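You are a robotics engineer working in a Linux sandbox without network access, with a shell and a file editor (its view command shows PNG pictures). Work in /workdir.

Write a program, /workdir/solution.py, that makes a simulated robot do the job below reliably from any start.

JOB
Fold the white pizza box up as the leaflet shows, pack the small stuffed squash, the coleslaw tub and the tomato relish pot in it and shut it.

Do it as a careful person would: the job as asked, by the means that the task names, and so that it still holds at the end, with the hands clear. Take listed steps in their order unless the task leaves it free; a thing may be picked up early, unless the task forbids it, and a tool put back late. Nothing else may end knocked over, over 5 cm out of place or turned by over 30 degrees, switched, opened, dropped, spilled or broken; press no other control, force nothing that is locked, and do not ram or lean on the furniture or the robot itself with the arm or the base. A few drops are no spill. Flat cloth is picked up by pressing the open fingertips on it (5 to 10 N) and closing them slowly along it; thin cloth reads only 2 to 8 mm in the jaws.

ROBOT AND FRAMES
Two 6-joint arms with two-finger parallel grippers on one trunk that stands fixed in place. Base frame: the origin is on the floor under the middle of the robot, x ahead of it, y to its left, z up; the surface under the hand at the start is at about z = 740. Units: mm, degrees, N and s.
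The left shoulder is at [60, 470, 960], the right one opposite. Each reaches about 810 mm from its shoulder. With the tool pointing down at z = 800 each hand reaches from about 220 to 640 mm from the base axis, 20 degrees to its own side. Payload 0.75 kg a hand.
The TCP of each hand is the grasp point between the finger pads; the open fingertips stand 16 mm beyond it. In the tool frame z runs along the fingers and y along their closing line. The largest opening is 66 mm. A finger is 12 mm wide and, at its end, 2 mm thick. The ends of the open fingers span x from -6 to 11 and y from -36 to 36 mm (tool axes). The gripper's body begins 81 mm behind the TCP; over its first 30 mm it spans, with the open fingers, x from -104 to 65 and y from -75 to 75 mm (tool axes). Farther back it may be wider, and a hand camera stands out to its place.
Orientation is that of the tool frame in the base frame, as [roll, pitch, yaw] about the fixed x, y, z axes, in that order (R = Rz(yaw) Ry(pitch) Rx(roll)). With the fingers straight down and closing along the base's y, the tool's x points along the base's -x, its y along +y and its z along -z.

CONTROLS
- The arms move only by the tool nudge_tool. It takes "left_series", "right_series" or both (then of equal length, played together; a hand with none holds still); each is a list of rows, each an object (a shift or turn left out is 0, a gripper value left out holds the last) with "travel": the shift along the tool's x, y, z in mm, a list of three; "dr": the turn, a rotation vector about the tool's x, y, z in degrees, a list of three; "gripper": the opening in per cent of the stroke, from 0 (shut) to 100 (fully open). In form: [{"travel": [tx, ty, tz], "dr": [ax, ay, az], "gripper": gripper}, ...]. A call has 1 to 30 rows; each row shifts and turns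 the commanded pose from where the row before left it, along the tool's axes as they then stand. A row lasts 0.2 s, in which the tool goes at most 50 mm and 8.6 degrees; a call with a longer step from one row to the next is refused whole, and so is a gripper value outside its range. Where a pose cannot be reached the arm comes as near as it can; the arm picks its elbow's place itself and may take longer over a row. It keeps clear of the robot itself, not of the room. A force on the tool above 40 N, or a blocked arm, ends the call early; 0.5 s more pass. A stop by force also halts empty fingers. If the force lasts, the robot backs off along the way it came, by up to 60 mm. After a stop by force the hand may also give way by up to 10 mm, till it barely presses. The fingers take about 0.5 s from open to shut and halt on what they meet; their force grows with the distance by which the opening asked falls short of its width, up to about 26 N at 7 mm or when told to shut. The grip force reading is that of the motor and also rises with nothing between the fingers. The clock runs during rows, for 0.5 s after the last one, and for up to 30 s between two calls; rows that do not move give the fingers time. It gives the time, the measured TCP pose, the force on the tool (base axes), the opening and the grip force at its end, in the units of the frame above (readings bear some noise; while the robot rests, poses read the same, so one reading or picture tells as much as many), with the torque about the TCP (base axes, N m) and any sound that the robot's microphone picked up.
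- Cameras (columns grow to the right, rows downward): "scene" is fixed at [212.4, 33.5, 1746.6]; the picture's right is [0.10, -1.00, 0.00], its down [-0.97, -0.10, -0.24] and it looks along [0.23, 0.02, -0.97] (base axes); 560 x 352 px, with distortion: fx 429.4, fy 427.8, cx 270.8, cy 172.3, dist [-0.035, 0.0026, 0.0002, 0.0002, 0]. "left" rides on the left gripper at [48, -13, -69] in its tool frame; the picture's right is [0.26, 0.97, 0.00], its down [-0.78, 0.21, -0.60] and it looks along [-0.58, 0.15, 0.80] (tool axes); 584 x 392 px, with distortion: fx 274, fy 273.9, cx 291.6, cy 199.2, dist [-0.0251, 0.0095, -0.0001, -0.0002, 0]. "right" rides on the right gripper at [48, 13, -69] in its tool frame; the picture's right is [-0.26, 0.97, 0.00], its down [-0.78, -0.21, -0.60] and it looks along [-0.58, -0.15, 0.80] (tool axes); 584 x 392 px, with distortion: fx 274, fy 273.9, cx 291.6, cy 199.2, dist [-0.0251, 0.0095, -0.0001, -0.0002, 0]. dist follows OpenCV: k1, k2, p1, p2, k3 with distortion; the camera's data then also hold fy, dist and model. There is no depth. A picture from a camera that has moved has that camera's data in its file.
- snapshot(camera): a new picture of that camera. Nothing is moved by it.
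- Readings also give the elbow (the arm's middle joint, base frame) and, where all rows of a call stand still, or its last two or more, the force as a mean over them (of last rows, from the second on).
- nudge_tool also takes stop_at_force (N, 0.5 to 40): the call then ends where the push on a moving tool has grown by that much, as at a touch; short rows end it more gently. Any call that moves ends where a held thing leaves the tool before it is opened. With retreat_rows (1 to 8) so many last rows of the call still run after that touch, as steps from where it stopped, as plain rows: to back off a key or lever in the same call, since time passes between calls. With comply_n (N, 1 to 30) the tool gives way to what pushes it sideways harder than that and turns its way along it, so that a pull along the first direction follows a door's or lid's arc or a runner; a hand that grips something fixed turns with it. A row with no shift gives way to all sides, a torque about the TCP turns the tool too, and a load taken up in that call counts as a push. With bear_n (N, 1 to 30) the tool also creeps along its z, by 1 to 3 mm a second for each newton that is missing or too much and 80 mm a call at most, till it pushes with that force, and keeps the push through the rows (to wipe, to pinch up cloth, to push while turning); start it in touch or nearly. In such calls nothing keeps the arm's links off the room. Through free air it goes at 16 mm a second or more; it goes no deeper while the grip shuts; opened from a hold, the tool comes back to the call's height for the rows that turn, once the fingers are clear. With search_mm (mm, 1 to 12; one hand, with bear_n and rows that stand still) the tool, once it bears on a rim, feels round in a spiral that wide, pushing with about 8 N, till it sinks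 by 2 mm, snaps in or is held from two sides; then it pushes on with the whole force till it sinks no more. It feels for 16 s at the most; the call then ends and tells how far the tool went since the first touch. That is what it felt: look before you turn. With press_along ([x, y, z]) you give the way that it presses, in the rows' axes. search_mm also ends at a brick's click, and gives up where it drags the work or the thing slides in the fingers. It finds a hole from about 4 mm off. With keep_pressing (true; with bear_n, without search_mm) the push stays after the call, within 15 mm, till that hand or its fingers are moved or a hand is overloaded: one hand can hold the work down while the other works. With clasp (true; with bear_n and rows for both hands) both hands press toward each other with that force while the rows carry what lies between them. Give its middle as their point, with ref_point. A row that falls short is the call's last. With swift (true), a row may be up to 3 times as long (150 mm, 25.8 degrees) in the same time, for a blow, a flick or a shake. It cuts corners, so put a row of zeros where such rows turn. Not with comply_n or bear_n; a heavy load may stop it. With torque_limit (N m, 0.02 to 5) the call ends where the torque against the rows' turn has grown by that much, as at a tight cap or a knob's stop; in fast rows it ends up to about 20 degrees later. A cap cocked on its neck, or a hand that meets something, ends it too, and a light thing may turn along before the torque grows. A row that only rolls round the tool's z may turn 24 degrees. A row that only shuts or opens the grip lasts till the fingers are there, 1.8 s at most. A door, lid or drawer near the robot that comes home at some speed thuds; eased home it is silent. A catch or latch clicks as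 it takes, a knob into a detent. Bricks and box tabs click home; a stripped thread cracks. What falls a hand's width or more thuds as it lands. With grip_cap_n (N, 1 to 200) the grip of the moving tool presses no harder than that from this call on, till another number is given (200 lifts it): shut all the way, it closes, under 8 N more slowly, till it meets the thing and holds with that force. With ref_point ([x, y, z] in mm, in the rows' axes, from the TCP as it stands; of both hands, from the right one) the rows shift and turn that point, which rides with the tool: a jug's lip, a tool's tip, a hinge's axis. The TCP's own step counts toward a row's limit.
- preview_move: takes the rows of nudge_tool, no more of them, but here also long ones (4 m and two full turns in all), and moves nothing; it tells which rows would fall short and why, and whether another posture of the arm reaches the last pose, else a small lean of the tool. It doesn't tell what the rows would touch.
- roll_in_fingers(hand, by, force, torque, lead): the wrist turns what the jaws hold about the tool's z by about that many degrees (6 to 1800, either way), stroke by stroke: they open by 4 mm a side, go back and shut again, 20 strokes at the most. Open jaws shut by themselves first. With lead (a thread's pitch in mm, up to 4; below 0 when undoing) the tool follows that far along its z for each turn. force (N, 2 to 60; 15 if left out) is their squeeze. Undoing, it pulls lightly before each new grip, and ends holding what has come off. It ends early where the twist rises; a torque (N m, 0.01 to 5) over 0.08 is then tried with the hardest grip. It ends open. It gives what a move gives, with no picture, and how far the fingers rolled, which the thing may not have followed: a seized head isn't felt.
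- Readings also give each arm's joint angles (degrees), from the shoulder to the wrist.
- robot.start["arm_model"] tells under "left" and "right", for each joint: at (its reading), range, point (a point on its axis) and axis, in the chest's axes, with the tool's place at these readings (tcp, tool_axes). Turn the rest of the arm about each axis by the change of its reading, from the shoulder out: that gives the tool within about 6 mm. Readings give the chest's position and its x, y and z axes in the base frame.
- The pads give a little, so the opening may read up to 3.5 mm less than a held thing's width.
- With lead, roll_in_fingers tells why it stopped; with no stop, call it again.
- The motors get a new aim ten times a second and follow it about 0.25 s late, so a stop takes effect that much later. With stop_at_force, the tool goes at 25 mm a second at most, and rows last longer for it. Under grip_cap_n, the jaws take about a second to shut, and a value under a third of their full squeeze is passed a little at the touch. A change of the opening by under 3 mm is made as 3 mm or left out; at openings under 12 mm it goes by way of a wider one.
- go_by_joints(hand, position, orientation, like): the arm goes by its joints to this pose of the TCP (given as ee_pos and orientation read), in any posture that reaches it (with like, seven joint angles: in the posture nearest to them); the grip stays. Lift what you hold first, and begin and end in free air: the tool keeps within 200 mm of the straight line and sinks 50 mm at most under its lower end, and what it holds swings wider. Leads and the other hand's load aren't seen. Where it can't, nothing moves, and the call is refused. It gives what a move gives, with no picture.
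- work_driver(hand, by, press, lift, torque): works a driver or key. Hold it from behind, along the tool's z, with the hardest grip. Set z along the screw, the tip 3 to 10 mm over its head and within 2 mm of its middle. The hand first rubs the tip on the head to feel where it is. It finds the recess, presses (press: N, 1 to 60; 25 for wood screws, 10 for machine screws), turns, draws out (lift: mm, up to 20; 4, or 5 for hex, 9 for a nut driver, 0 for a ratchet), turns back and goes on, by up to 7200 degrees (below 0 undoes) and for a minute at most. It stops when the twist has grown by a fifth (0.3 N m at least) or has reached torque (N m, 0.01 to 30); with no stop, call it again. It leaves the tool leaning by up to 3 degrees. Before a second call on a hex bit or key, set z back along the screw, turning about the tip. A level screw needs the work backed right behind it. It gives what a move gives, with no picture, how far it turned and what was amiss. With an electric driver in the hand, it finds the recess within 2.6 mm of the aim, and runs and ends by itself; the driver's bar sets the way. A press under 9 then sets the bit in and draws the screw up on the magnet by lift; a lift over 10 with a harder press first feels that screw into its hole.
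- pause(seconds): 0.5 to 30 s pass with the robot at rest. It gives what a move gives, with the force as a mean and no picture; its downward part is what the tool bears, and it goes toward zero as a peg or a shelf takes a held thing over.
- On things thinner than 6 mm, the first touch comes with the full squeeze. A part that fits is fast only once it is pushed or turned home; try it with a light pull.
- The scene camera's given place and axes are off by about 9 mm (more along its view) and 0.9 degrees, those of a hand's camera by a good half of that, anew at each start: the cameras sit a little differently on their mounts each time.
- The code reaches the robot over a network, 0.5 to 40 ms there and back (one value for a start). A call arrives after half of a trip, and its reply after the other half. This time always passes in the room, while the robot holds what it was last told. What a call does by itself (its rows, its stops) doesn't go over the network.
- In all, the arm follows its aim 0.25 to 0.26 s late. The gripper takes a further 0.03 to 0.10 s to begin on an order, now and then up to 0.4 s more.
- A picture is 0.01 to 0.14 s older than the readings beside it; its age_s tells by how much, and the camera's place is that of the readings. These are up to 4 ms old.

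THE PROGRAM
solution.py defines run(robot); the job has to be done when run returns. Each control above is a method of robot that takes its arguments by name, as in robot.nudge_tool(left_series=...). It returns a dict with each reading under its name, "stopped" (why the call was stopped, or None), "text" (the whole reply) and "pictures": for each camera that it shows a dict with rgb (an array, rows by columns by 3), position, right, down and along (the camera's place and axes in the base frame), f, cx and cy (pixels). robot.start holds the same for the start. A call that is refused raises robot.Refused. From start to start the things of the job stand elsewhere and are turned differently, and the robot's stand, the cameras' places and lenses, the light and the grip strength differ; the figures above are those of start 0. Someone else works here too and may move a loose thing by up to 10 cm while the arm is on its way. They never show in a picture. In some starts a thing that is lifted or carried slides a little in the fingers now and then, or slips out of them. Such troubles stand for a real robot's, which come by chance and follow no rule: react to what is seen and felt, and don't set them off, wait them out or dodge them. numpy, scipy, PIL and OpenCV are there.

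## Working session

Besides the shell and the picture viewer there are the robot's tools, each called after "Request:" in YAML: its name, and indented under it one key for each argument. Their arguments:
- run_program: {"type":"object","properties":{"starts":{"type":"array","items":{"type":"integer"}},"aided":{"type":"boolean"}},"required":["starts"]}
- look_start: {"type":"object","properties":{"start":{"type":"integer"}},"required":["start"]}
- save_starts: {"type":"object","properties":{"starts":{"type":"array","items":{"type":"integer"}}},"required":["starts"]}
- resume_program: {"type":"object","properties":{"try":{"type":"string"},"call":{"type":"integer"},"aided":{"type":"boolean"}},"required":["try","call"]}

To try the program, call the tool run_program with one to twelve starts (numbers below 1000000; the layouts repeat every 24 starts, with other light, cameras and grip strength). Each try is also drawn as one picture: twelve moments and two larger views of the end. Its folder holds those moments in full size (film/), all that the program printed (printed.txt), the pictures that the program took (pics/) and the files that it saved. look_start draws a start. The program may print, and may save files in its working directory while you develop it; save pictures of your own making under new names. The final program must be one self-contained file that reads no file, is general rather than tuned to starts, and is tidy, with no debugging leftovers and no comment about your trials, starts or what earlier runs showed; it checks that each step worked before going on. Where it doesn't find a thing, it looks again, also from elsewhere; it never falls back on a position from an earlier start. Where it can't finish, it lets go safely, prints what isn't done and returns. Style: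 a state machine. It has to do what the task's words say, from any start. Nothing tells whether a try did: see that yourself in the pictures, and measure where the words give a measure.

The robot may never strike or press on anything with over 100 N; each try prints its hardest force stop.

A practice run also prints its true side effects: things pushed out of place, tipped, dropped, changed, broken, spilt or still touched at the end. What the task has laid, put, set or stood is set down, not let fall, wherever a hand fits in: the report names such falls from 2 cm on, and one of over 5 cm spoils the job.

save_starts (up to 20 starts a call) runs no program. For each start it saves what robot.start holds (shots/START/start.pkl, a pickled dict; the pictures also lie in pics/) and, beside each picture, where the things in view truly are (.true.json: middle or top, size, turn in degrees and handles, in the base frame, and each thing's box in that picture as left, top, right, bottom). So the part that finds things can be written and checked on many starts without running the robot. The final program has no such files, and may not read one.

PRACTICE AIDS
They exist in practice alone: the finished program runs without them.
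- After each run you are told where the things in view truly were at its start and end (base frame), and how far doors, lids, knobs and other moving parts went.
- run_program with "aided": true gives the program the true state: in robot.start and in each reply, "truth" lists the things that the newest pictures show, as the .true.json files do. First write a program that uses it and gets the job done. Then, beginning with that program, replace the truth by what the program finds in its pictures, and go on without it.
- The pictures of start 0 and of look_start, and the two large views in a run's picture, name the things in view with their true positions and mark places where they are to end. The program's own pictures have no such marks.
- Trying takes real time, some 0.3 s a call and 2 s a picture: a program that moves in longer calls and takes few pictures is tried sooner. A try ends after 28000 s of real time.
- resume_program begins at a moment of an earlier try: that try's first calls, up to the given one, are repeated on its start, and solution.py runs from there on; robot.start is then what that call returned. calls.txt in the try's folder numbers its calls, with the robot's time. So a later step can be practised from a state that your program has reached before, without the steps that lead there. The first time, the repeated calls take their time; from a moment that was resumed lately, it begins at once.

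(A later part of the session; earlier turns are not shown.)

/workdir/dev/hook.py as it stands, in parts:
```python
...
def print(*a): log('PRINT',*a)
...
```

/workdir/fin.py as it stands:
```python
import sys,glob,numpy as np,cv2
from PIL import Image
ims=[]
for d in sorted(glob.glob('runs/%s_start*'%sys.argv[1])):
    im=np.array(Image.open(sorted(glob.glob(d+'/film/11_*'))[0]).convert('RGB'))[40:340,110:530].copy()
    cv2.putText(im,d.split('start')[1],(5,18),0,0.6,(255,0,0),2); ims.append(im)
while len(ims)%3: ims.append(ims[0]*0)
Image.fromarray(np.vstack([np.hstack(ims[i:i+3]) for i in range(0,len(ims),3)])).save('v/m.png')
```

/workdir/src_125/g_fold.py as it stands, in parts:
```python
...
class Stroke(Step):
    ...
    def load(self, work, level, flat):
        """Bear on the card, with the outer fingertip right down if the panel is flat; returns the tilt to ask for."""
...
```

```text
truly, at the start (base frame, mm): white pizza box middle [411.0, -48.0, 741.0], turned -157.0 degrees; small stuffed squash middle [505.0, 229.0, 768.0], turned -86.0 degrees; white pizza box inside top [412.0, -50.0, 743.0], turned -157.0 degrees; coleslaw tub middle [385.0, 221.0, 769.0], turned -86.0 degrees; tomato relish pot middle [308.0, 216.0, 765.0], turned -86.0 degrees; white pizza box right side middle [295.0, -97.0, 741.0], turned to 0.0 degrees (shut 90.0, open 0.0); white pizza box front wall middle [368.0, 54.0, 741.0], turned to -0.0 degrees (shut 90.0, open 0.0); white pizza box right front ear middle [252.0, 6.0, 741.0], turned to -0.0 degrees (shut 90.0, open 0.0); white pizza box wall top middle [357.0, 80.0, 741.0], turned to -0.0 degrees (shut 90.0, open 0.0); white pizza box inner wall middle [347.0, 105.0, 741.0], turned to -0.0 degrees (shut 90.0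, open 0.0); white pizza box back wall middle [454.0, -151.0, 741.0], turned to -0.0 degrees (shut 90.0, open 0.0); white pizza box right back ear middle [338.0, -199.0, 741.0], turned to 0.0 degrees (shut 90.0, open 0.0); cherry cheese board middle [430.0, 224.0, 745.0], turned -86.0 degrees; white pizza box left side middle [528.0, 0.0, 741.0], turned to 0.0 degrees (shut 90.0, open 0.0); white pizza box left front ear middle [484.0, 104.0, 741.0], turned to -0.0 degrees (shut 90.0, open 0.0); white pizza box left back ear middle [570.0, -102.0, 741.0], turned to 0.0 degrees (shut 90.0, open 0.0)
truly, at the end (base frame, mm): white pizza box middle [381.0, -166.0, 741.0], turned 113.0 degrees; small stuffed squash middle [354.0, -129.0, 761.0], turned 112.0 degrees; white pizza box inside top [380.0, -166.0, 743.0], turned 113.0 degrees; coleslaw tub middle [420.0, -198.0, 762.0], turned 119.0 degrees; tomato relish pot middle [361.0, -219.0, 758.0], turned 128.0 degrees; white pizza box left back ear middle [335.0, -265.0, 765.0], turned to 94.3 degrees (shut 90.0, open 0.0); checked napkin middle [553.0, -705.0, 760.0], its own corners [[645.0, -662.0, 741.0], [606.0, -754.0, 741.0], [567.0, -821.0, 756.0], [454.0, -583.0, 741.0]], 30% lying open; white pizza box left lid wing middle [416.0, -257.0, 769.0], turned to 88.0 degrees (shut 90.0, open 0.0); white pizza box left side middle [420.0, -259.0, 766.0], turned to 91.1 degrees (shut 90.0, open 0.0); white pizza box back wall middle [301.0, -199.0, 766.0], turned to 89.2 degrees (shut 90.0, open 0.0); cherry cheese board middle [430.0, 224.0, 745.0], turned -86.0 degrees; white pizza box lid middle [376.0, -168.0, 788.0], turned to 92.2 degrees (shut 90.0, open 0.0)
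truly, parts that move: white pizza box right side turns from 90 (shut) to 0 (open) degrees: 0 at the start, 0 to 147 on the way, 90 at the end; white pizza box front wall turns from 90 (shut) to 0 (open) degrees: -0 at the start, -0.2 to 90.5 on the way, 89.5 at the end; white pizza box right front ear turns from 90 (shut) to 0 (open) degrees: -0 at the start, -25.6 to 127.5 on the way, 89.6 at the end; white pizza box wall top turns from 90 (shut) to 0 (open) degrees: -0 at the start, -0 to 149.8 on the way, 94.9 at the end; white pizza box inner wall turns from 90 (shut) to 0 (open) degrees: -0 at the start, -2.9 to 106.5 on the way, 85.1 at the end; white pizza box back wall turns from 90 (shut) to 0 (open) degrees: -0 at the start, -0.6 to 90.7 on the way, 89.2 at the end; white pizza box right back ear turns from 90 (shut) to 0 (open) degrees: 0 at the start, -25.9 to 170.8 on the way, 96.7 at the end; white pizza box left side turns from 90 (shut) to 0 (open) degrees: 0 at the start, 0 to 147.2 on the way, 91.1 at the end
The box is folded, packed and shut.

start 182: the program ran to its end; ended at 1034 s after 645 calls; force stops 1, the hardest at 40 N; side effects: none; picture: runs/126_start182/film.png
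truly, at the start (base frame, mm): white pizza box middle [392.0, -203.0, 741.0], turned 169.0 degrees; small stuffed squash middle [360.0, 106.0, 768.0], turned 83.0 degrees; white pizza box inside top [391.0, -204.0, 743.0], turned 169.0 degrees; coleslaw tub middle [479.0, 91.0, 769.0], turned 83.0 degrees; tomato relish pot middle [555.0, 81.0, 765.0], turned 83.0 degrees; cherry cheese board middle [434.0, 96.0, 745.0], turned 83.0 degrees; white pizza box inner wall middle [423.0, -39.0, 741.0], turned to -0.0 degrees (shut 90.0, open 0.0); white pizza box right front ear middle [289.0, -69.0, 741.0], turned to -0.0 degrees (shut 90.0, open 0.0); white pizza box right side middle [268.0, -179.0, 741.0], turned to 0.0 degrees (shut 90.0, open 0.0); white pizza box wall top middle [418.0, -66.0, 741.0], turned to -0.0 degrees (shut 90.0, open 0.0); white pizza box front wall middle [413.0, -93.0, 741.0], turned to -0.0 degrees (shut 90.0, open 0.0); white pizza box right back ear middle [247.0, -288.0, 741.0], turned to 0.0 degrees (shut 90.0, open 0.0); white pizza box back wall middle [371.0, -312.0, 741.0], turned to -0.0 degrees (shut 90.0, open 0.0); white pizza box left front ear middle [537.0, -116.0, 741.0], turned to -0.0 degrees (shut 90.0, open 0.0); white pizza box right lid wing middle [236.0, -397.0, 741.0], turned to 0.0 degrees (shut 90.0, open 0.0); white pizza box left side middle [516.0, -226.0, 741.0], turned to 0.0 degrees (shut 90.0, open 0.0)
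truly, at the end (base frame, mm): white pizza box middle [376.0, -145.0, 741.0], turned 118.0 degrees; small stuffed squash middle [342.0, -113.0, 761.0], turned -61.0 degrees; white pizza box inside top [374.0, -146.0, 743.0], turned 118.0 degrees; coleslaw tub middle [362.0, -201.0, 762.0], turned -103.0 degrees; tomato relish pot middle [428.0, -164.0, 758.0], turned -30.0 degrees; white pizza box left back ear middle [340.0, -248.0, 765.0], turned to 95.5 degrees (shut 90.0, open 0.0); white pizza box left side middle [424.0, -234.0, 766.0], turned to 91.1 degrees (shut 90.0, open 0.0); white pizza box back wall middle [299.0, -187.0, 766.0], turned to 89.2 degrees (shut 90.0, open 0.0); pizza box leaflet middle [682.0, -355.0, 873.0], turned -101.0 degrees
truly, parts that move: white pizza box inner wall turns from 90 (shut) to 0 (open) degrees: -0 at the start, -2.5 to 103 on the way, 92.2 at the end; white pizza box right front ear turns from 90 (shut) to 0 (open) degrees: -0 at the start, -24.7 to 125.9 on the way, 89.6 at the end; white pizza box right side turns from 90 (shut) to 0 (open) degrees: 0 at the start, 0 to 146.7 on the way, 90.7 at the end; white pizza box wall top turns from 90 (shut) to 0 (open) degrees: -0 at the start, -0.1 to 143.7 on the way, 86.9 at the end; white pizza box front wall turns from 90 (shut) to 0 (open) degrees: -0 at the start, -0.2 to 90.4 on the way, 89.4 at the end; white pizza box right back ear turns from 90 (shut) to 0 (open) degrees: 0 at the start, -25.1 to 172 on the way, 95 at the end; white pizza box back wall turns from 90 (shut) to 0 (open) degrees: -0 at the start, -0.7 to 90.7 on the way, 89.2 at the end; white pizza box left front ear turns from 90 (shut) to 0 (open) degrees: -0 at the start, -27.9 to 121.2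 on the way, 89.6 at the end
raise sides: the card did not come up
raise sides: the card did not come up
The box is folded, packed and shut.

start 183: the program ran to its end; ended at 1008 s after 623 calls; force stops 0; side effects: none; picture: runs/126_start183/film.png
truly, at the start (base frame, mm): white pizza box middle [427.0, -47.0, 741.0], turned -160.0 degrees; small stuffed squash middle [555.0, 247.0, 768.0], turned -105.0 degrees; white pizza box inside top [427.0, -48.0, 743.0], turned -160.0 degrees; coleslaw tub middle [439.0, 277.0, 769.0], turned -105.0 degrees; tomato relish pot middle [365.0, 297.0, 765.0], turned -105.0 degrees; white pizza box right side middle [308.0, -90.0, 741.0], turned to 0.0 degrees (shut 90.0, open 0.0); white pizza box right front ear middle [269.0, 15.0, 741.0], turned to -0.0 degrees (shut 90.0, open 0.0); white pizza box front wall middle [388.0, 58.0, 741.0], turned to -0.0 degrees (shut 90.0, open 0.0); white pizza box right back ear middle [347.0, -194.0, 741.0], turned to 0.0 degrees (shut 90.0, open 0.0); white pizza box back wall middle [465.0, -151.0, 741.0], turned to -0.0 degrees (shut 90.0, open 0.0); white pizza box wall top middle [378.0, 84.0, 741.0], turned to -0.0 degrees (shut 90.0, open 0.0); cherry cheese board middle [483.0, 266.0, 745.0], turned -105.0 degrees; white pizza box inner wall middle [369.0, 110.0, 741.0], turned to -0.0 degrees (shut 90.0, open 0.0); white pizza box left side middle [545.0, -3.0, 741.0], turned to 0.0 degrees (shut 90.0, open 0.0); white pizza box left front ear middle [506.0, 103.0, 741.0], turned to -0.0 degrees (shut 90.0, open 0.0); white pizza box right lid wing middle [394.0, -294.0, 741.0], turned to 0.0 degrees (shut 90.0, open 0.0)
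truly, at the end (base frame, mm): white pizza box middle [431.0, -145.0, 741.0], turned 117.0 degrees; small stuffed squash middle [401.0, -105.0, 761.0], turned 115.0 degrees; white pizza box inside top [430.0, -146.0, 743.0], turned 117.0 degrees; coleslaw tub middle [471.0, -164.0, 762.0], turned 105.0 degrees; tomato relish pot middle [411.0, -196.0, 758.0], turned 116.0 degrees; white pizza box left back ear middle [394.0, -247.0, 765.0], turned to 96.2 degrees (shut 90.0, open 0.0); checked napkin middle [604.0, -655.0, 760.0], its own corners [[695.0, -612.0, 741.0], [656.0, -704.0, 741.0], [617.0, -771.0, 756.0], [530.0, -542.0, 741.0]], 29% lying open; white pizza box left lid wing middle [473.0, -233.0, 771.0], turned to 88.1 degrees (shut 90.0, open 0.0); cherry cheese board middle [483.0, 266.0, 745.0], turned -105.0 degrees; white pizza box left side middle [478.0, -235.0, 766.0], turned to 91.2 degrees (shut 90.0, open 0.0); white pizza box back wall middle [354.0, -185.0, 766.0], turned to 88.2 degrees (shut 90.0, open 0.0)
truly, parts that move: white pizza box right side turns from 90 (shut) to 0 (open) degrees: 0 at the start, 0 to 146 on the way, 90.7 at the end; white pizza box right front ear turns from 90 (shut) to 0 (open) degrees: -0 at the start, -22.8 to 127.8 on the way, 89.6 at the end; white pizza box front wall turns from 90 (shut) to 0 (open) degrees: -0 at the start, -0.2 to 90.6 on the way, 89.5 at the end; white pizza box right back ear turns from 90 (shut) to 0 (open) degrees: 0 at the start, -23.1 to 172 on the way, 96.3 at the end; white pizza box back wall turns from 90 (shut) to 0 (open) degrees: -0 at the start, -0.5 to 90.7 on the way, 88.2 at the end; white pizza box wall top turns from 90 (shut) to 0 (open) degrees: -0 at the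 start, -0 to 134.1 on the way, 82.4 at the end; white pizza box inner wall turns from 90 (shut) to 0 (open) degrees: -0 at the start, -2 to 104.8 on the way, 96.6 at the end; white pizza box left side turns from 90 (shut) to 0 (open) degrees: 0 at the start, 0 to 148.3 on the way, 91.2 at the end
The box is folded, packed and shut.

start 184: the program ran to its end; ended at 1051 s after 655 calls; force stops 0; side effects: none; picture: runs/126_start184/film.png
truly, at the start (base frame, mm): white pizza box middle [346.0, -91.0, 741.0], turned -173.0 degrees; small stuffed squash middle [453.0, 170.0, 768.0], turned -92.0 degrees; white pizza box inside top [347.0, -93.0, 743.0], turned -173.0 degrees; coleslaw tub middle [333.0, 175.0, 769.0], turned -92.0 degrees; tomato relish pot middle [257.0, 178.0, 765.0], turned -92.0 degrees; white pizza box front wall middle [332.0, 19.0, 741.0], turned to -0.0 degrees (shut 90.0, open 0.0); white pizza box back wall middle [361.0, -201.0, 741.0], turned to -0.0 degrees (shut 90.0, open 0.0); white pizza box right side middle [221.0, -107.0, 741.0], turned to 0.0 degrees (shut 90.0, open 0.0); white pizza box left side middle [472.0, -75.0, 741.0], turned to 0.0 degrees (shut 90.0, open 0.0); white pizza box wall top middle [329.0, 47.0, 741.0], turned to -0.0 degrees (shut 90.0, open 0.0); cherry cheese board middle [378.0, 173.0, 745.0], turned -92.0 degrees; white pizza box inner wall middle [325.0, 74.0, 741.0], turned to -0.0 degrees (shut 90.0, open 0.0); white pizza box right back ear middle [236.0, -217.0, 741.0], turned to 0.0 degrees (shut 90.0, open 0.0); white pizza box right front ear middle [207.0, 4.0, 741.0], turned to -0.0 degrees (shut 90.0, open 0.0); white pizza box left back ear middle [486.0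, -185.0, 741.0], turned to 0.0 degrees (shut 90.0, open 0.0); white pizza box left front ear middle [457.0, 37.0, 741.0], turned to -0.0 degrees (shut 90.0, open 0.0)
truly, at the end (base frame, mm): white pizza box middle [356.0, -52.0, 741.0], turned 138.0 degrees; small stuffed squash middle [318.0, -29.0, 761.0], turned 138.0 degrees; white pizza box inside top [354.0, -53.0, 743.0], turned 138.0 degrees; coleslaw tub middle [403.0, -61.0, 762.0], turned 177.0 degrees; tomato relish pot middle [359.0, -112.0, 758.0], turned 81.0 degrees; checked napkin middle [503.0, -755.0, 760.0], its own corners [[595.0, -712.0, 741.0], [556.0, -804.0, 741.0], [517.0, -871.0, 756.0], [404.0, -633.0, 741.0]], 30% lying open
truly, parts that move: white pizza box front wall turns from 90 (shut) to 0 (open) degrees: -0 at the start, -0.2 to 90.5 on the way, 89.4 at the end; white pizza box back wall turns from 90 (shut) to 0 (open) degrees: -0 at the start, -1.2 to 90.6 on the way, 90.3 at the end; white pizza box right side turns from 90 (shut) to 0 (open) degrees: 0 at the start, 0 to 144.8 on the way, 91.1 at the end; white pizza box left side turns from 90 (shut) to 0 (open) degrees: 0 at the start, 0 to 149.2 on the way, 91.1 at the end; white pizza box wall top turns from 90 (shut) to 0 (open) degrees: -0 at the start, -0.1 to 146.3 on the way, 84.8 at the end; white pizza box inner wall turns from 90 (shut) to 0 (open) degrees: -0 at the start, -3 to 105.6 on the way, 94.3 at the end; white pizza box right back ear turns from 90 (shut) to 0 (open) degrees: 0 at the start, -19.8 to 170.3 on the way, 92.7 at the end; white pizza box right front ear turns from 90 (shut) to 0 (open) degrees: -0 at the start, -19.5 to 128.1 on the way, 89.6 at the end
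tuck lid: the box was not where it had been
The box is folded, packed and shut.

start 209: the program ran to its end; ended at 1081 s after 674 calls; force stops 0; side effects: none; picture: runs/126_start209/film.png
truly, at the start (base frame, mm): white pizza box middle [366.0, -7.0, 741.0], turned -167.0 degrees; small stuffed squash middle [273.0, 270.0, 768.0], turned 93.0 degrees; white pizza box inside top [367.0, -9.0, 743.0], turned -167.0 degrees; coleslaw tub middle [393.0, 278.0, 769.0], turned 93.0 degrees; tomato relish pot middle [470.0, 282.0, 765.0], turned 93.0 degrees; cherry cheese board middle [348.0, 275.0, 745.0], turned 93.0 degrees; white pizza box back wall middle [392.0, -115.0, 741.0], turned to -0.0 degrees (shut 90.0, open 0.0); white pizza box right side middle [244.0, -36.0, 741.0], turned to 0.0 degrees (shut 90.0, open 0.0); white pizza box right back ear middle [269.0, -144.0, 741.0], turned to 0.0 degrees (shut 90.0, open 0.0); white pizza box front wall middle [341.0, 101.0, 741.0], turned to -0.0 degrees (shut 90.0, open 0.0); white pizza box left side middle [489.0, 22.0, 741.0], turned to 0.0 degrees (shut 90.0, open 0.0); white pizza box wall top middle [335.0, 128.0, 741.0], turned to -0.0 degrees (shut 90.0, open 0.0); white pizza box right front ear middle [218.0, 74.0, 741.0], turned to -0.0 degrees (shut 90.0, open 0.0); white pizza box left back ear middle [514.0, -86.0, 741.0], turned to 0.0 degrees (shut 90.0, open 0.0); white pizza box lid middle [416.0, -219.0, 741.0], turned to 0.0 degrees (shut 90.0, open 0.0); white pizza box inner wall middle [328.0, 155.0, 741.0], turned to -0.0 degrees (shut 90.0, open 0.0)
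truly, at the end (base frame, mm): white pizza box middle [396.0, -139.0, 741.0], turned 119.0 degrees; small stuffed squash middle [367.0, -104.0, 761.0], turned 118.0 degrees; white pizza box inside top [395.0, -140.0, 743.0], turned 119.0 degrees; coleslaw tub middle [442.0, -163.0, 762.0], turned -82.0 degrees; tomato relish pot middle [382.0, -198.0, 758.0], turned 62.0 degrees; checked napkin middle [503.0, -705.0, 760.0], its own corners [[595.0, -662.0, 741.0], [556.0, -754.0, 741.0], [517.0, -821.0, 756.0], [404.0, -583.0, 741.0]], 30% lying open; cherry cheese board middle [348.0, 275.0, 745.0], turned 93.0 degrees; white pizza box left back ear middle [361.0, -242.0, 765.0], turned to 94.1 degrees (shut 90.0, open 0.0); white pizza box left lid wing middle [441.0, -226.0, 770.0], turned to 88.1 degrees (shut 90.0, open 0.0); white pizza box left side middle [445.0, -227.0, 766.0], turned to 91.2 degrees (shut 90.0, open 0.0); white pizza box back wall middle [320.0, -181.0, 766.0], turned to 88.8 degrees (shut 90.0, open 0.0)
truly, parts that move: white pizza box back wall turns from 90 (shut) to 0 (open) degrees: -0 at the start, -0.5 to 90.6 on the way, 88.8 at the end; white pizza box right side turns from 90 (shut) to 0 (open) degrees: 0 at the start, 0 to 147.2 on the way, 90.6 at the end; white pizza box right back ear turns from 90 (shut) to 0 (open) degrees: 0 at the start, -26.5 to 167.7 on the way, 95.2 at the end; white pizza box front wall turns from 90 (shut) to 0 (open) degrees: -0 at the start, -0.2 to 90.5 on the way, 89.4 at the end; white pizza box left side turns from 90 (shut) to 0 (open) degrees: 0 at the start, 0 to 148.2 on the way, 91.2 at the end; white pizza box wall top turns from 90 (shut) to 0 (open) degrees: -0 at the start, -0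 to 135.6 on the way, 84.4 at the end; white pizza box right front ear turns from 90 (shut) to 0 (open) degrees: -0 at the start, -26.2 to 126.8 on the way, 89.6 at the end; white pizza box left back ear turns from 90 (shut) to 0 (open) degrees: 0 at the start, -28.1 to 165.2 on the way, 94.1 at the end
The box is folded, packed and shut.

start 186: the program ran to its end; ended at 1125 s after 669 calls; force stops 0; side effects: none; picture: runs/126_start186/film.png
truly, at the start (base frame, mm): white pizza box middle [511.0, -321.0, 741.0], turned -171.0 degrees; small stuffed squash middle [597.0, 101.0, 768.0], turned -54.0 degrees; white pizza box inside top [511.0, -322.0, 743.0], turned -171.0 degrees; coleslaw tub middle [501.0, 30.0, 769.0], turned -54.0 degrees; tomato relish pot middle [439.0, -15.0, 765.0], turned -54.0 degrees; cherry cheese board middle [537.0, 57.0, 745.0], turned -54.0 degrees; white pizza box right side middle [386.0, -340.0, 741.0], turned to 0.0 degrees (shut 90.0, open 0.0); white pizza box right front ear middle [370.0, -228.0, 741.0], turned to -0.0 degrees (shut 90.0, open 0.0); white pizza box inner wall middle [486.0, -156.0, 741.0], turned to -0.0 degrees (shut 90.0, open 0.0); white pizza box right back ear middle [403.0, -449.0, 741.0], turned to 0.0 degrees (shut 90.0, open 0.0); white pizza box front wall middle [494.0, -211.0, 741.0], turned to -0.0 degrees (shut 90.0, open 0.0); white pizza box wall top middle [490.0, -183.0, 741.0], turned to -0.0 degrees (shut 90.0, open 0.0); white pizza box back wall middle [528.0, -431.0, 741.0], turned to -0.0 degrees (shut 90.0, open 0.0); white pizza box right lid wing middle [429.0, -556.0, 741.0], turned to 0.0 degrees (shut 90.0, open 0.0); white pizza box left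 side middle [636.0, -302.0, 741.0], turned to 0.0 degrees (shut 90.0, open 0.0); white pizza box left front ear middle [619.0, -191.0, 741.0], turned to -0.0 degrees (shut 90.0, open 0.0)
truly, at the end (base frame, mm): white pizza box middle [407.0, -225.0, 741.0], turned 116.0 degrees; small stuffed squash middle [381.0, -184.0, 761.0], turned 116.0 degrees; white pizza box inside top [406.0, -226.0, 743.0], turned 116.0 degrees; coleslaw tub middle [448.0, -247.0, 762.0], turned 82.0 degrees; tomato relish pot middle [392.0, -273.0, 758.0], turned 75.0 degrees; white pizza box left back ear middle [368.0, -327.0, 765.0], turned to 96.0 degrees (shut 90.0, open 0.0); white pizza box left lid wing middle [447.0, -315.0, 770.0], turned to 88.0 degrees (shut 90.0, open 0.0); white pizza box left side middle [452.0, -316.0, 766.0], turned to 91.0 degrees (shut 90.0, open 0.0); white pizza box back wall middle [329.0, -264.0, 766.0], turned to 88.3 degrees (shut 90.0, open 0.0); white pizza box lid middle [402.0, -228.0, 789.0], turned to 93.0 degrees (shut 90.0, open 0.0); white pizza box right back ear middle [303.0, -194.0, 766.0], turned to 96.4 degrees (shut 90.0, open 0.0); white pizza box wall top middle [482.0, -189.0, 790.0], turned to 94.8 degrees (shut 90.0, open 0.0); white pizza box lid flap middle [471.0, -194.0, 767.0], turned to 100.2 degrees (shut 90.0, open 0.0)
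truly, parts that move: white pizza box right side turns from 90 (shut) to 0 (open) degrees: 0 at the start, 0 to 147 on the way, 90.2 at the end; white pizza box right front ear turns from 90 (shut) to 0 (open) degrees: -0 at the start, -25.5 to 123.7 on the way, 89.6 at the end; white pizza box inner wall turns from 90 (shut) to 0 (open) degrees: -0 at the start, -0.1 to 104 on the way, 84.3 at the end; white pizza box right back ear turns from 90 (shut) to 0 (open) degrees: 0 at the start, -25.8 to 170.5 on the way, 96.4 at the end; white pizza box front wall turns from 90 (shut) to 0 (open) degrees: -0 at the start, -0.2 to 90.5 on the way, 89.5 at the end; white pizza box wall top turns from 90 (shut) to 0 (open) degrees: -0 at the start, -0 to 144.1 on the way, 94.8 at the end; white pizza box back wall turns from 90 (shut) to 0 (open) degrees: -0 at the start, -1.3 to 90.8 on the way, 88.3 at the end; white pizza box right lid wing turns from 90 (shut) to 0 (open) degrees: 0 at the start, 0 to 96.6 on the way, 87.9 at the end
The box is folded, packed and shut.

start 187: the program ran to its end; ended at 1100 s after 699 calls; force stops 3, the hardest at 40 N; side effects: none; picture: runs/126_start187/film.png
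truly, at the start (base frame, mm): white pizza box middle [415.0, -232.0, 741.0], turned 174.0 degrees; small stuffed squash middle [536.0, 75.0, 768.0], turned -94.0 degrees; white pizza box inside top [415.0, -233.0, 743.0], turned 174.0 degrees; coleslaw tub middle [416.0, 84.0, 769.0], turned -94.0 degrees; tomato relish pot middle [339.0, 89.0, 765.0], turned -94.0 degrees; cherry cheese board middle [461.0, 81.0, 745.0], turned -94.0 degrees; white pizza box right side middle [290.0, -219.0, 741.0], turned to 0.0 degrees (shut 90.0, open 0.0); white pizza box front wall middle [426.0, -121.0, 741.0], turned to -0.0 degrees (shut 90.0, open 0.0); white pizza box right front ear middle [301.0, -107.0, 741.0], turned to -0.0 degrees (shut 90.0, open 0.0); white pizza box wall top middle [429.0, -93.0, 741.0], turned to -0.0 degrees (shut 90.0, open 0.0); white pizza box inner wall middle [432.0, -66.0, 741.0], turned to -0.0 degrees (shut 90.0, open 0.0); white pizza box back wall middle [404.0, -342.0, 741.0], turned to -0.0 degrees (shut 90.0, open 0.0); white pizza box right back ear middle [279.0, -329.0, 741.0], turned to 0.0 degrees (shut 90.0, open 0.0); white pizza box left side middle [541.0, -244.0, 741.0], turned to 0.0 degrees (shut 90.0, open 0.0); white pizza box left front ear middle [552.0, -132.0, 741.0], turned to -0.0 degrees (shut 90.0, open 0.0); white pizza box left back ear middle [530.0, -354.0, 741.0], turned to 0.0 degrees (shut 90.0, open 0.0)
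truly, at the end (base frame, mm): white pizza box middle [372.0, -150.0, 741.0], turned 114.0 degrees; small stuffed squash middle [345.0, -116.0, 761.0], turned 116.0 degrees; white pizza box inside top [370.0, -151.0, 743.0], turned 114.0 degrees; coleslaw tub middle [409.0, -178.0, 762.0], turned 52.0 degrees; tomato relish pot middle [348.0, -203.0, 758.0], turned 106.0 degrees; white pizza box left back ear middle [329.0, -251.0, 765.0], turned to 95.3 degrees (shut 90.0, open 0.0); white pizza box left side middle [414.0, -242.0, 766.0], turned to 91.1 degrees (shut 90.0, open 0.0); white pizza box back wall middle [293.0, -186.0, 766.0], turned to 89.8 degrees (shut 90.0, open 0.0); white pizza box lid middle [367.0, -152.0, 789.0], turned to 91.0 degrees (shut 90.0, open 0.0)
truly, parts that move: white pizza box right side turns from 90 (shut) to 0 (open) degrees: 0 at the start, 0 to 144.8 on the way, 90.6 at the end; white pizza box front wall turns from 90 (shut) to 0 (open) degrees: -0 at the start, -0.2 to 90.5 on the way, 89.4 at the end; white pizza box right front ear turns from 90 (shut) to 0 (open) degrees: -0 at the start, -19.4 to 109.1 on the way, 89.6 at the end; white pizza box wall top turns from 90 (shut) to 0 (open) degrees: -0 at the start, -0.1 to 145.8 on the way, 91.7 at the end; white pizza box inner wall turns from 90 (shut) to 0 (open) degrees: -0 at the start, -2.6 to 101.6 on the way, 87.5 at the end; white pizza box back wall turns from 90 (shut) to 0 (open) degrees: -0 at the start, -0.4 to 90.7 on the way, 89.8 at the end; white pizza box right back ear turns from 90 (shut) to 0 (open) degrees: 0 at the start, -19.7 to 169.6 on the way, 95.7 at the end; white pizza box left side turns from 90 (shut) to 0 (open) degrees: 0 at the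 start, 0 to 147.2 on the way, 91.1 at the end
pack: the relish pot is not quite where it was
The box is folded, packed and shut.

start 188: the program ran to its end; ended at 1016 s after 638 calls; force stops 1, the hardest at 40 N; side effects: none; picture: runs/126_start188/film.png
truly, at the start (base frame, mm): white pizza box middle [437.0, -44.0, 741.0], turned 169.0 degrees; small stuffed squash middle [580.0, 238.0, 768.0], turned -88.0 degrees; white pizza box inside top [436.0, -46.0, 743.0], turned 169.0 degrees; coleslaw tub middle [460.0, 233.0, 769.0], turned -88.0 degrees; tomato relish pot middle [383.0, 230.0, 765.0], turned -88.0 degrees; white pizza box right back ear middle [292.0, -129.0, 741.0], turned to 0.0 degrees (shut 90.0, open 0.0); cherry cheese board middle [505.0, 235.0, 745.0], turned -88.0 degrees; white pizza box right side middle [313.0, -20.0, 741.0], turned to -0.0 degrees (shut 90.0, open 0.0); white pizza box back wall middle [415.0, -154.0, 741.0], turned to -0.0 degrees (shut 90.0, open 0.0); white pizza box right front ear middle [334.0, 90.0, 741.0], turned to -0.0 degrees (shut 90.0, open 0.0); white pizza box inner wall middle [468.0, 119.0, 741.0], turned to -0.0 degrees (shut 90.0, open 0.0); white pizza box right lid wing middle [281.0, -239.0, 741.0], turned to 0.0 degrees (shut 90.0, open 0.0); white pizza box wall top middle [463.0, 92.0, 741.0], turned to -0.0 degrees (shut 90.0, open 0.0); white pizza box lid middle [395.0, -258.0, 741.0], turned to -0.0 degrees (shut 90.0, open 0.0); white pizza box front wall middle [458.0, 65.0, 741.0], turned to -0.0 degrees (shut 90.0, open 0.0); white pizza box left back ear middle [539.0, -177.0, 741.0], turned to 0.0 degrees (shut 90.0, open 0.0)
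truly, at the end (base frame, mm): white pizza box middle [431.0, -125.0, 741.0], turned 123.0 degrees; small stuffed squash middle [396.0, -90.0, 761.0], turned 123.0 degrees; white pizza box inside top [430.0, -126.0, 743.0], turned 123.0 degrees; coleslaw tub middle [474.0, -140.0, 762.0], turned -163.0 degrees; tomato relish pot middle [420.0, -178.0, 758.0], turned 157.0 degrees; white pizza box left back ear middle [405.0, -230.0, 765.0], turned to 98.2 degrees (shut 90.0, open 0.0); cherry cheese board middle [505.0, 235.0, 745.0], turned -88.0 degrees; checked napkin middle [653.0, -704.0, 760.0], its own corners [[745.0, -662.0, 741.0], [706.0, -754.0, 741.0], [667.0, -821.0, 756.0], [554.0, -583.0, 741.0]], 30% lying open; white pizza box left side middle [486.0, -209.0, 766.0], turned to 91.1 degrees (shut 90.0, open 0.0); white pizza box back wall middle [359.0, -172.0, 766.0], turned to 90.3 degrees (shut 90.0, open 0.0)
truly, parts that move: white pizza box right back ear turns from 90 (shut) to 0 (open) degrees: 0 at the start, -10.4 to 170.6 on the way, 97 at the end; white pizza box right side turns from 90 (shut) to 0 (open) degrees: -0 at the start, -0 to 139.5 on the way, 90.2 at the end; white pizza box back wall turns from 90 (shut) to 0 (open) degrees: -0 at the start, -0.9 to 90.8 on the way, 90.3 at the end; white pizza box right front ear turns from 90 (shut) to 0 (open) degrees: -0 at the start, -10.4 to 127.4 on the way, 89.6 at the end; white pizza box inner wall turns from 90 (shut) to 0 (open) degrees: -0 at the start, -1.8 to 109 on the way, 92.5 at the end; white pizza box right lid wing turns from 90 (shut) to 0 (open) degrees: 0 at the start, 0 to 94.2 on the way, 87.9 at the end; white pizza box wall top turns from 90 (shut) to 0 (open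) degrees: -0 at the start, -0 to 147.2 on the way, 86.7 at the end; white pizza box lid turns from 90 (shut) to 0 (open) degrees: -0 at the start, -0.5 to 92.3 on the way, 92.3 at the end
The box is folded, packed and shut.

start 189: the program ran to its end; ended at 1115 s after 676 calls; force stops 1, the hardest at 42 N; side effects: none; picture: runs/126_start189/film.png
truly, at the start (base frame, mm): white pizza box middle [404.0, -35.0, 741.0], turned -174.0 degrees; small stuffed squash middle [460.0, 242.0, 768.0], turned 96.0 degrees; white pizza box inside top [404.0, -37.0, 743.0], turned -174.0 degrees; coleslaw tub middle [579.0, 255.0, 769.0], turned 96.0 degrees; tomato relish pot middle [656.0, 263.0, 765.0], turned 96.0 degrees; white pizza box right side middle [279.0, -49.0, 741.0], turned to 0.0 degrees (shut 90.0, open 0.0); white pizza box back wall middle [416.0, -146.0, 741.0], turned to -0.0 degrees (shut 90.0, open 0.0); white pizza box right back ear middle [290.0, -159.0, 741.0], turned to 0.0 degrees (shut 90.0, open 0.0); white pizza box front wall middle [393.0, 75.0, 741.0], turned to -0.0 degrees (shut 90.0, open 0.0); white pizza box right front ear middle [267.0, 63.0, 741.0], turned to -0.0 degrees (shut 90.0, open 0.0); white pizza box wall top middle [390.0, 103.0, 741.0], turned to -0.0 degrees (shut 90.0, open 0.0); white pizza box inner wall middle [387.0, 130.0, 741.0], turned to -0.0 degrees (shut 90.0, open 0.0); white pizza box left side middle [530.0, -22.0, 741.0], turned to 0.0 degrees (shut 90.0, open 0.0); white pizza box left back ear middle [541.0, -132.0, 741.0], turned to 0.0 degrees (shut 90.0, open 0.0); white pizza box left front ear middle [518.0, 90.0, 741.0], turned to -0.0 degrees (shut 90.0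, open 0.0); cherry cheese board middle [535.0, 250.0, 745.0], turned 96.0 degrees
truly, at the end (base frame, mm): white pizza box middle [379.0, -101.0, 741.0], turned 130.0 degrees; small stuffed squash middle [345.0, -69.0, 761.0], turned 131.0 degrees; white pizza box inside top [377.0, -102.0, 743.0], turned 130.0 degrees; coleslaw tub middle [377.0, -155.0, 762.0], turned 39.0 degrees; tomato relish pot middle [429.0, -110.0, 758.0], turned 136.0 degrees; checked napkin middle [553.0, -704.0, 760.0], its own corners [[645.0, -662.0, 741.0], [606.0, -754.0, 741.0], [567.0, -821.0, 756.0], [454.0, -583.0, 741.0]], 30% lying open; white pizza box left back ear middle [363.0, -210.0, 765.0], turned to 92.3 degrees (shut 90.0, open 0.0); cherry cheese board middle [535.0, 250.0, 745.0], turned 96.0 degrees
truly, parts that move: white pizza box right side turns from 90 (shut) to 0 (open) degrees: 0 at the start, 0 to 144.3 on the way, 91.1 at the end; white pizza box back wall turns from 90 (shut) to 0 (open) degrees: -0 at the start, -1.6 to 90.7 on the way, 87.8 at the end; white pizza box right back ear turns from 90 (shut) to 0 (open) degrees: 0 at the start, -18.5 to 168.5 on the way, 96.1 at the end; white pizza box front wall turns from 90 (shut) to 0 (open) degrees: -0 at the start, -0.2 to 90.5 on the way, 89.4 at the end; white pizza box right front ear turns from 90 (shut) to 0 (open) degrees: -0 at the start, -18.2 to 123.7 on the way, 89.6 at the end; white pizza box wall top turns from 90 (shut) to 0 (open) degrees: -0 at the start, -0.1 to 143.1 on the way, 88.8 at the end; white pizza box inner wall turns from 90 (shut) to 0 (open) degrees: -0 at the start, -2.2 to 108.3 on the way, 90.3 at the end; white pizza box left side turns from 90 (shut) to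 0 (open) degrees: 0 at the start, 0 to 148.6 on the way, 91.2 at the end
The box is folded, packed and shut.
```

```bash
cd /workdir && python3 fin.py 126 && md5sum solution.py sol_125.py runs/126_start189/solution.py && wc -l solution.py && grep -n -i "open(\|truth\|pickle\|imwrite\|\.save(\|debug\|trial\|start [0-9]\|hook" solution.py; grep -n "^import\|^from" solution.py; grep -n "print(" solution.py; head -20 solution.py
```

```text
4bd866f155bfe4f2b2723619a0e1ccb5  solution.py
4bd866f155bfe4f2b2723619a0e1ccb5  sol_125.py
4bd866f155bfe4f2b2723619a0e1ccb5  runs/126_start189/solution.py
2556 solution.py
7:import collections
8:import copy
9:import itertools
10:from typing import NamedTuple
12:import cv2
13:import numpy as np
14:from scipy.optimize import least_squares
15:from scipy.sparse import csgraph, csr_matrix
16:from scipy.spatial import ConvexHull, cKDTree
17:from scipy.spatial.transform import Rotation
2445:                print(f"Not done: the job got no further than '{state.replace('_', ' ')}'.")
2451:                print(f"{state.replace('_', ' ')}: {trouble}")
2551:        print("The box is folded, packed and shut.")
"""Fold the pizza box, pack the food into it and shut it.

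The box is followed with a hinged model that is fitted to the edges in the pictures.
The right hand folds, the left hand packs, and both tuck the lid's wings in.
Lengths are in mm, angles in degrees and forces in N.
"""
import collections
import copy
import itertools
from typing import NamedTuple

import cv2
import numpy as np
from scipy.optimize import least_squares
from scipy.sparse import csgraph, csr_matrix
from scipy.spatial import ConvexHull, cKDTree
from scipy.spatial.transform import Rotation

X, Y, Z = np.eye(3)
NOWHERE = np.zeros(3)
```

View /workdir/v/m.png

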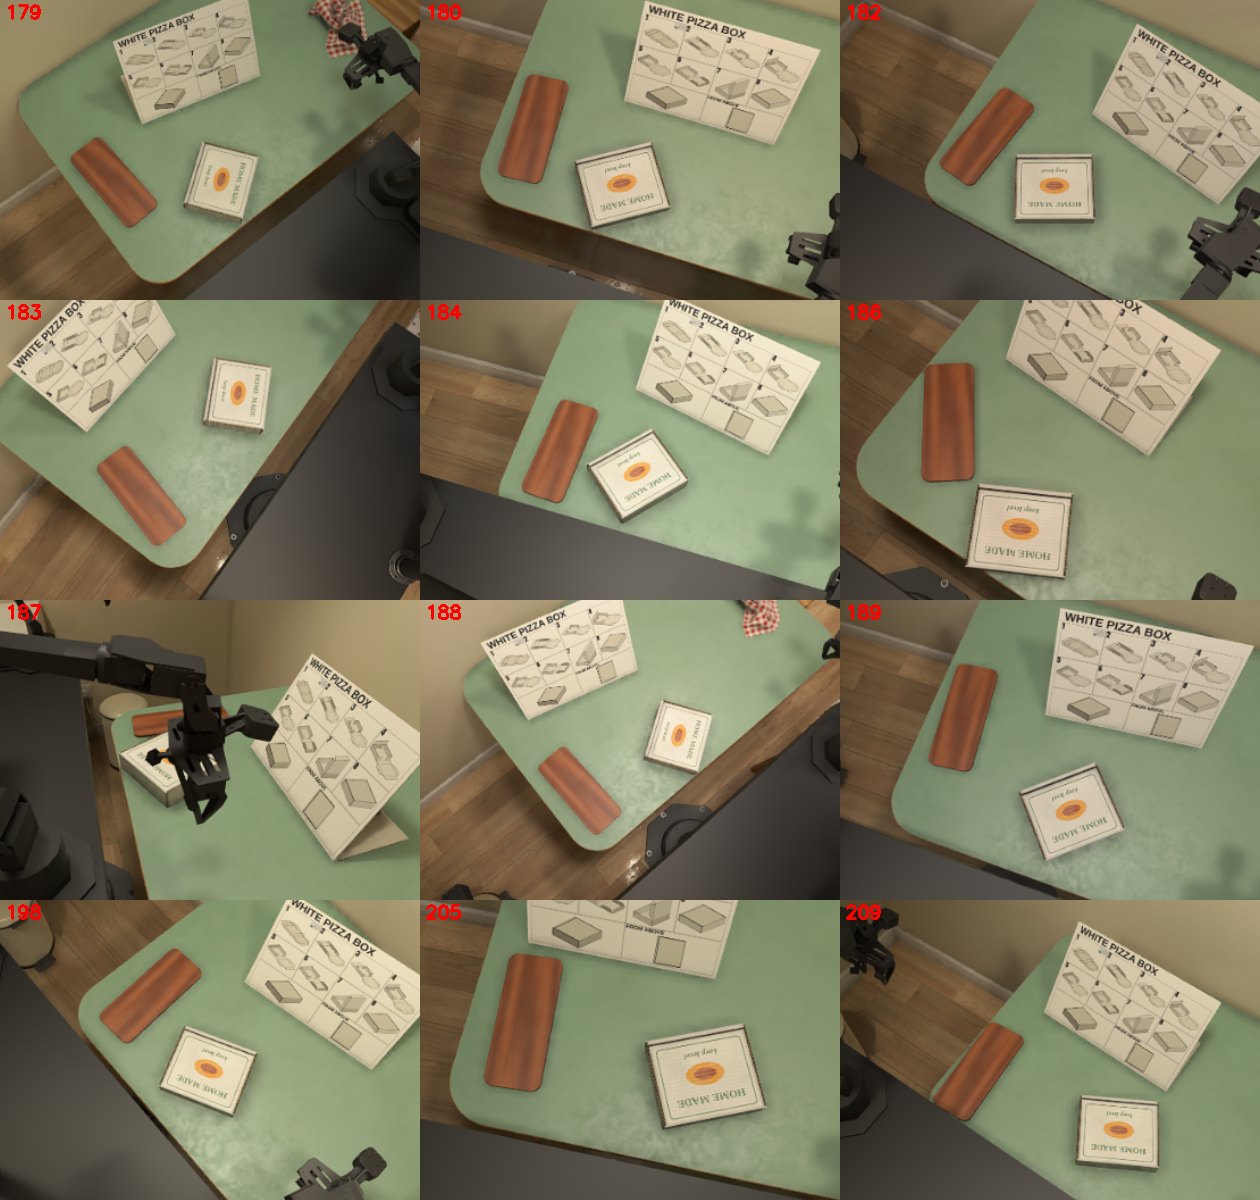

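```bash
cd /workdir && python3 - <<'EOF'
import json,glob
for s in (9,14,15,22):
    seen={}
    for f in glob.glob(f'shots/{s}/**/*.true.json',recursive=True):
        d=json.load(open(f))
        items=d if isinstance(d,list) else next(v for v in d.values() if isinstance(v,list))
        for t in items:
            if isinstance(t,dict) and ('leaflet' in str(t.get('name')) or 'napkin' in str(t.get('name'))):
                seen[t['name']]={k:v for k,v in t.items() if k not in('name','box','size')}
    print(s,str(seen)[:500])
EOF
```

```text
9 {}
14 {}
15 {}
22 {'pizza box leaflet': {'centre': [615.0, -341.0, 873.0], 'yaw': -87.0, 'tilt': 0, 'foot_top_z': [740.0, 1005.0]}}
```

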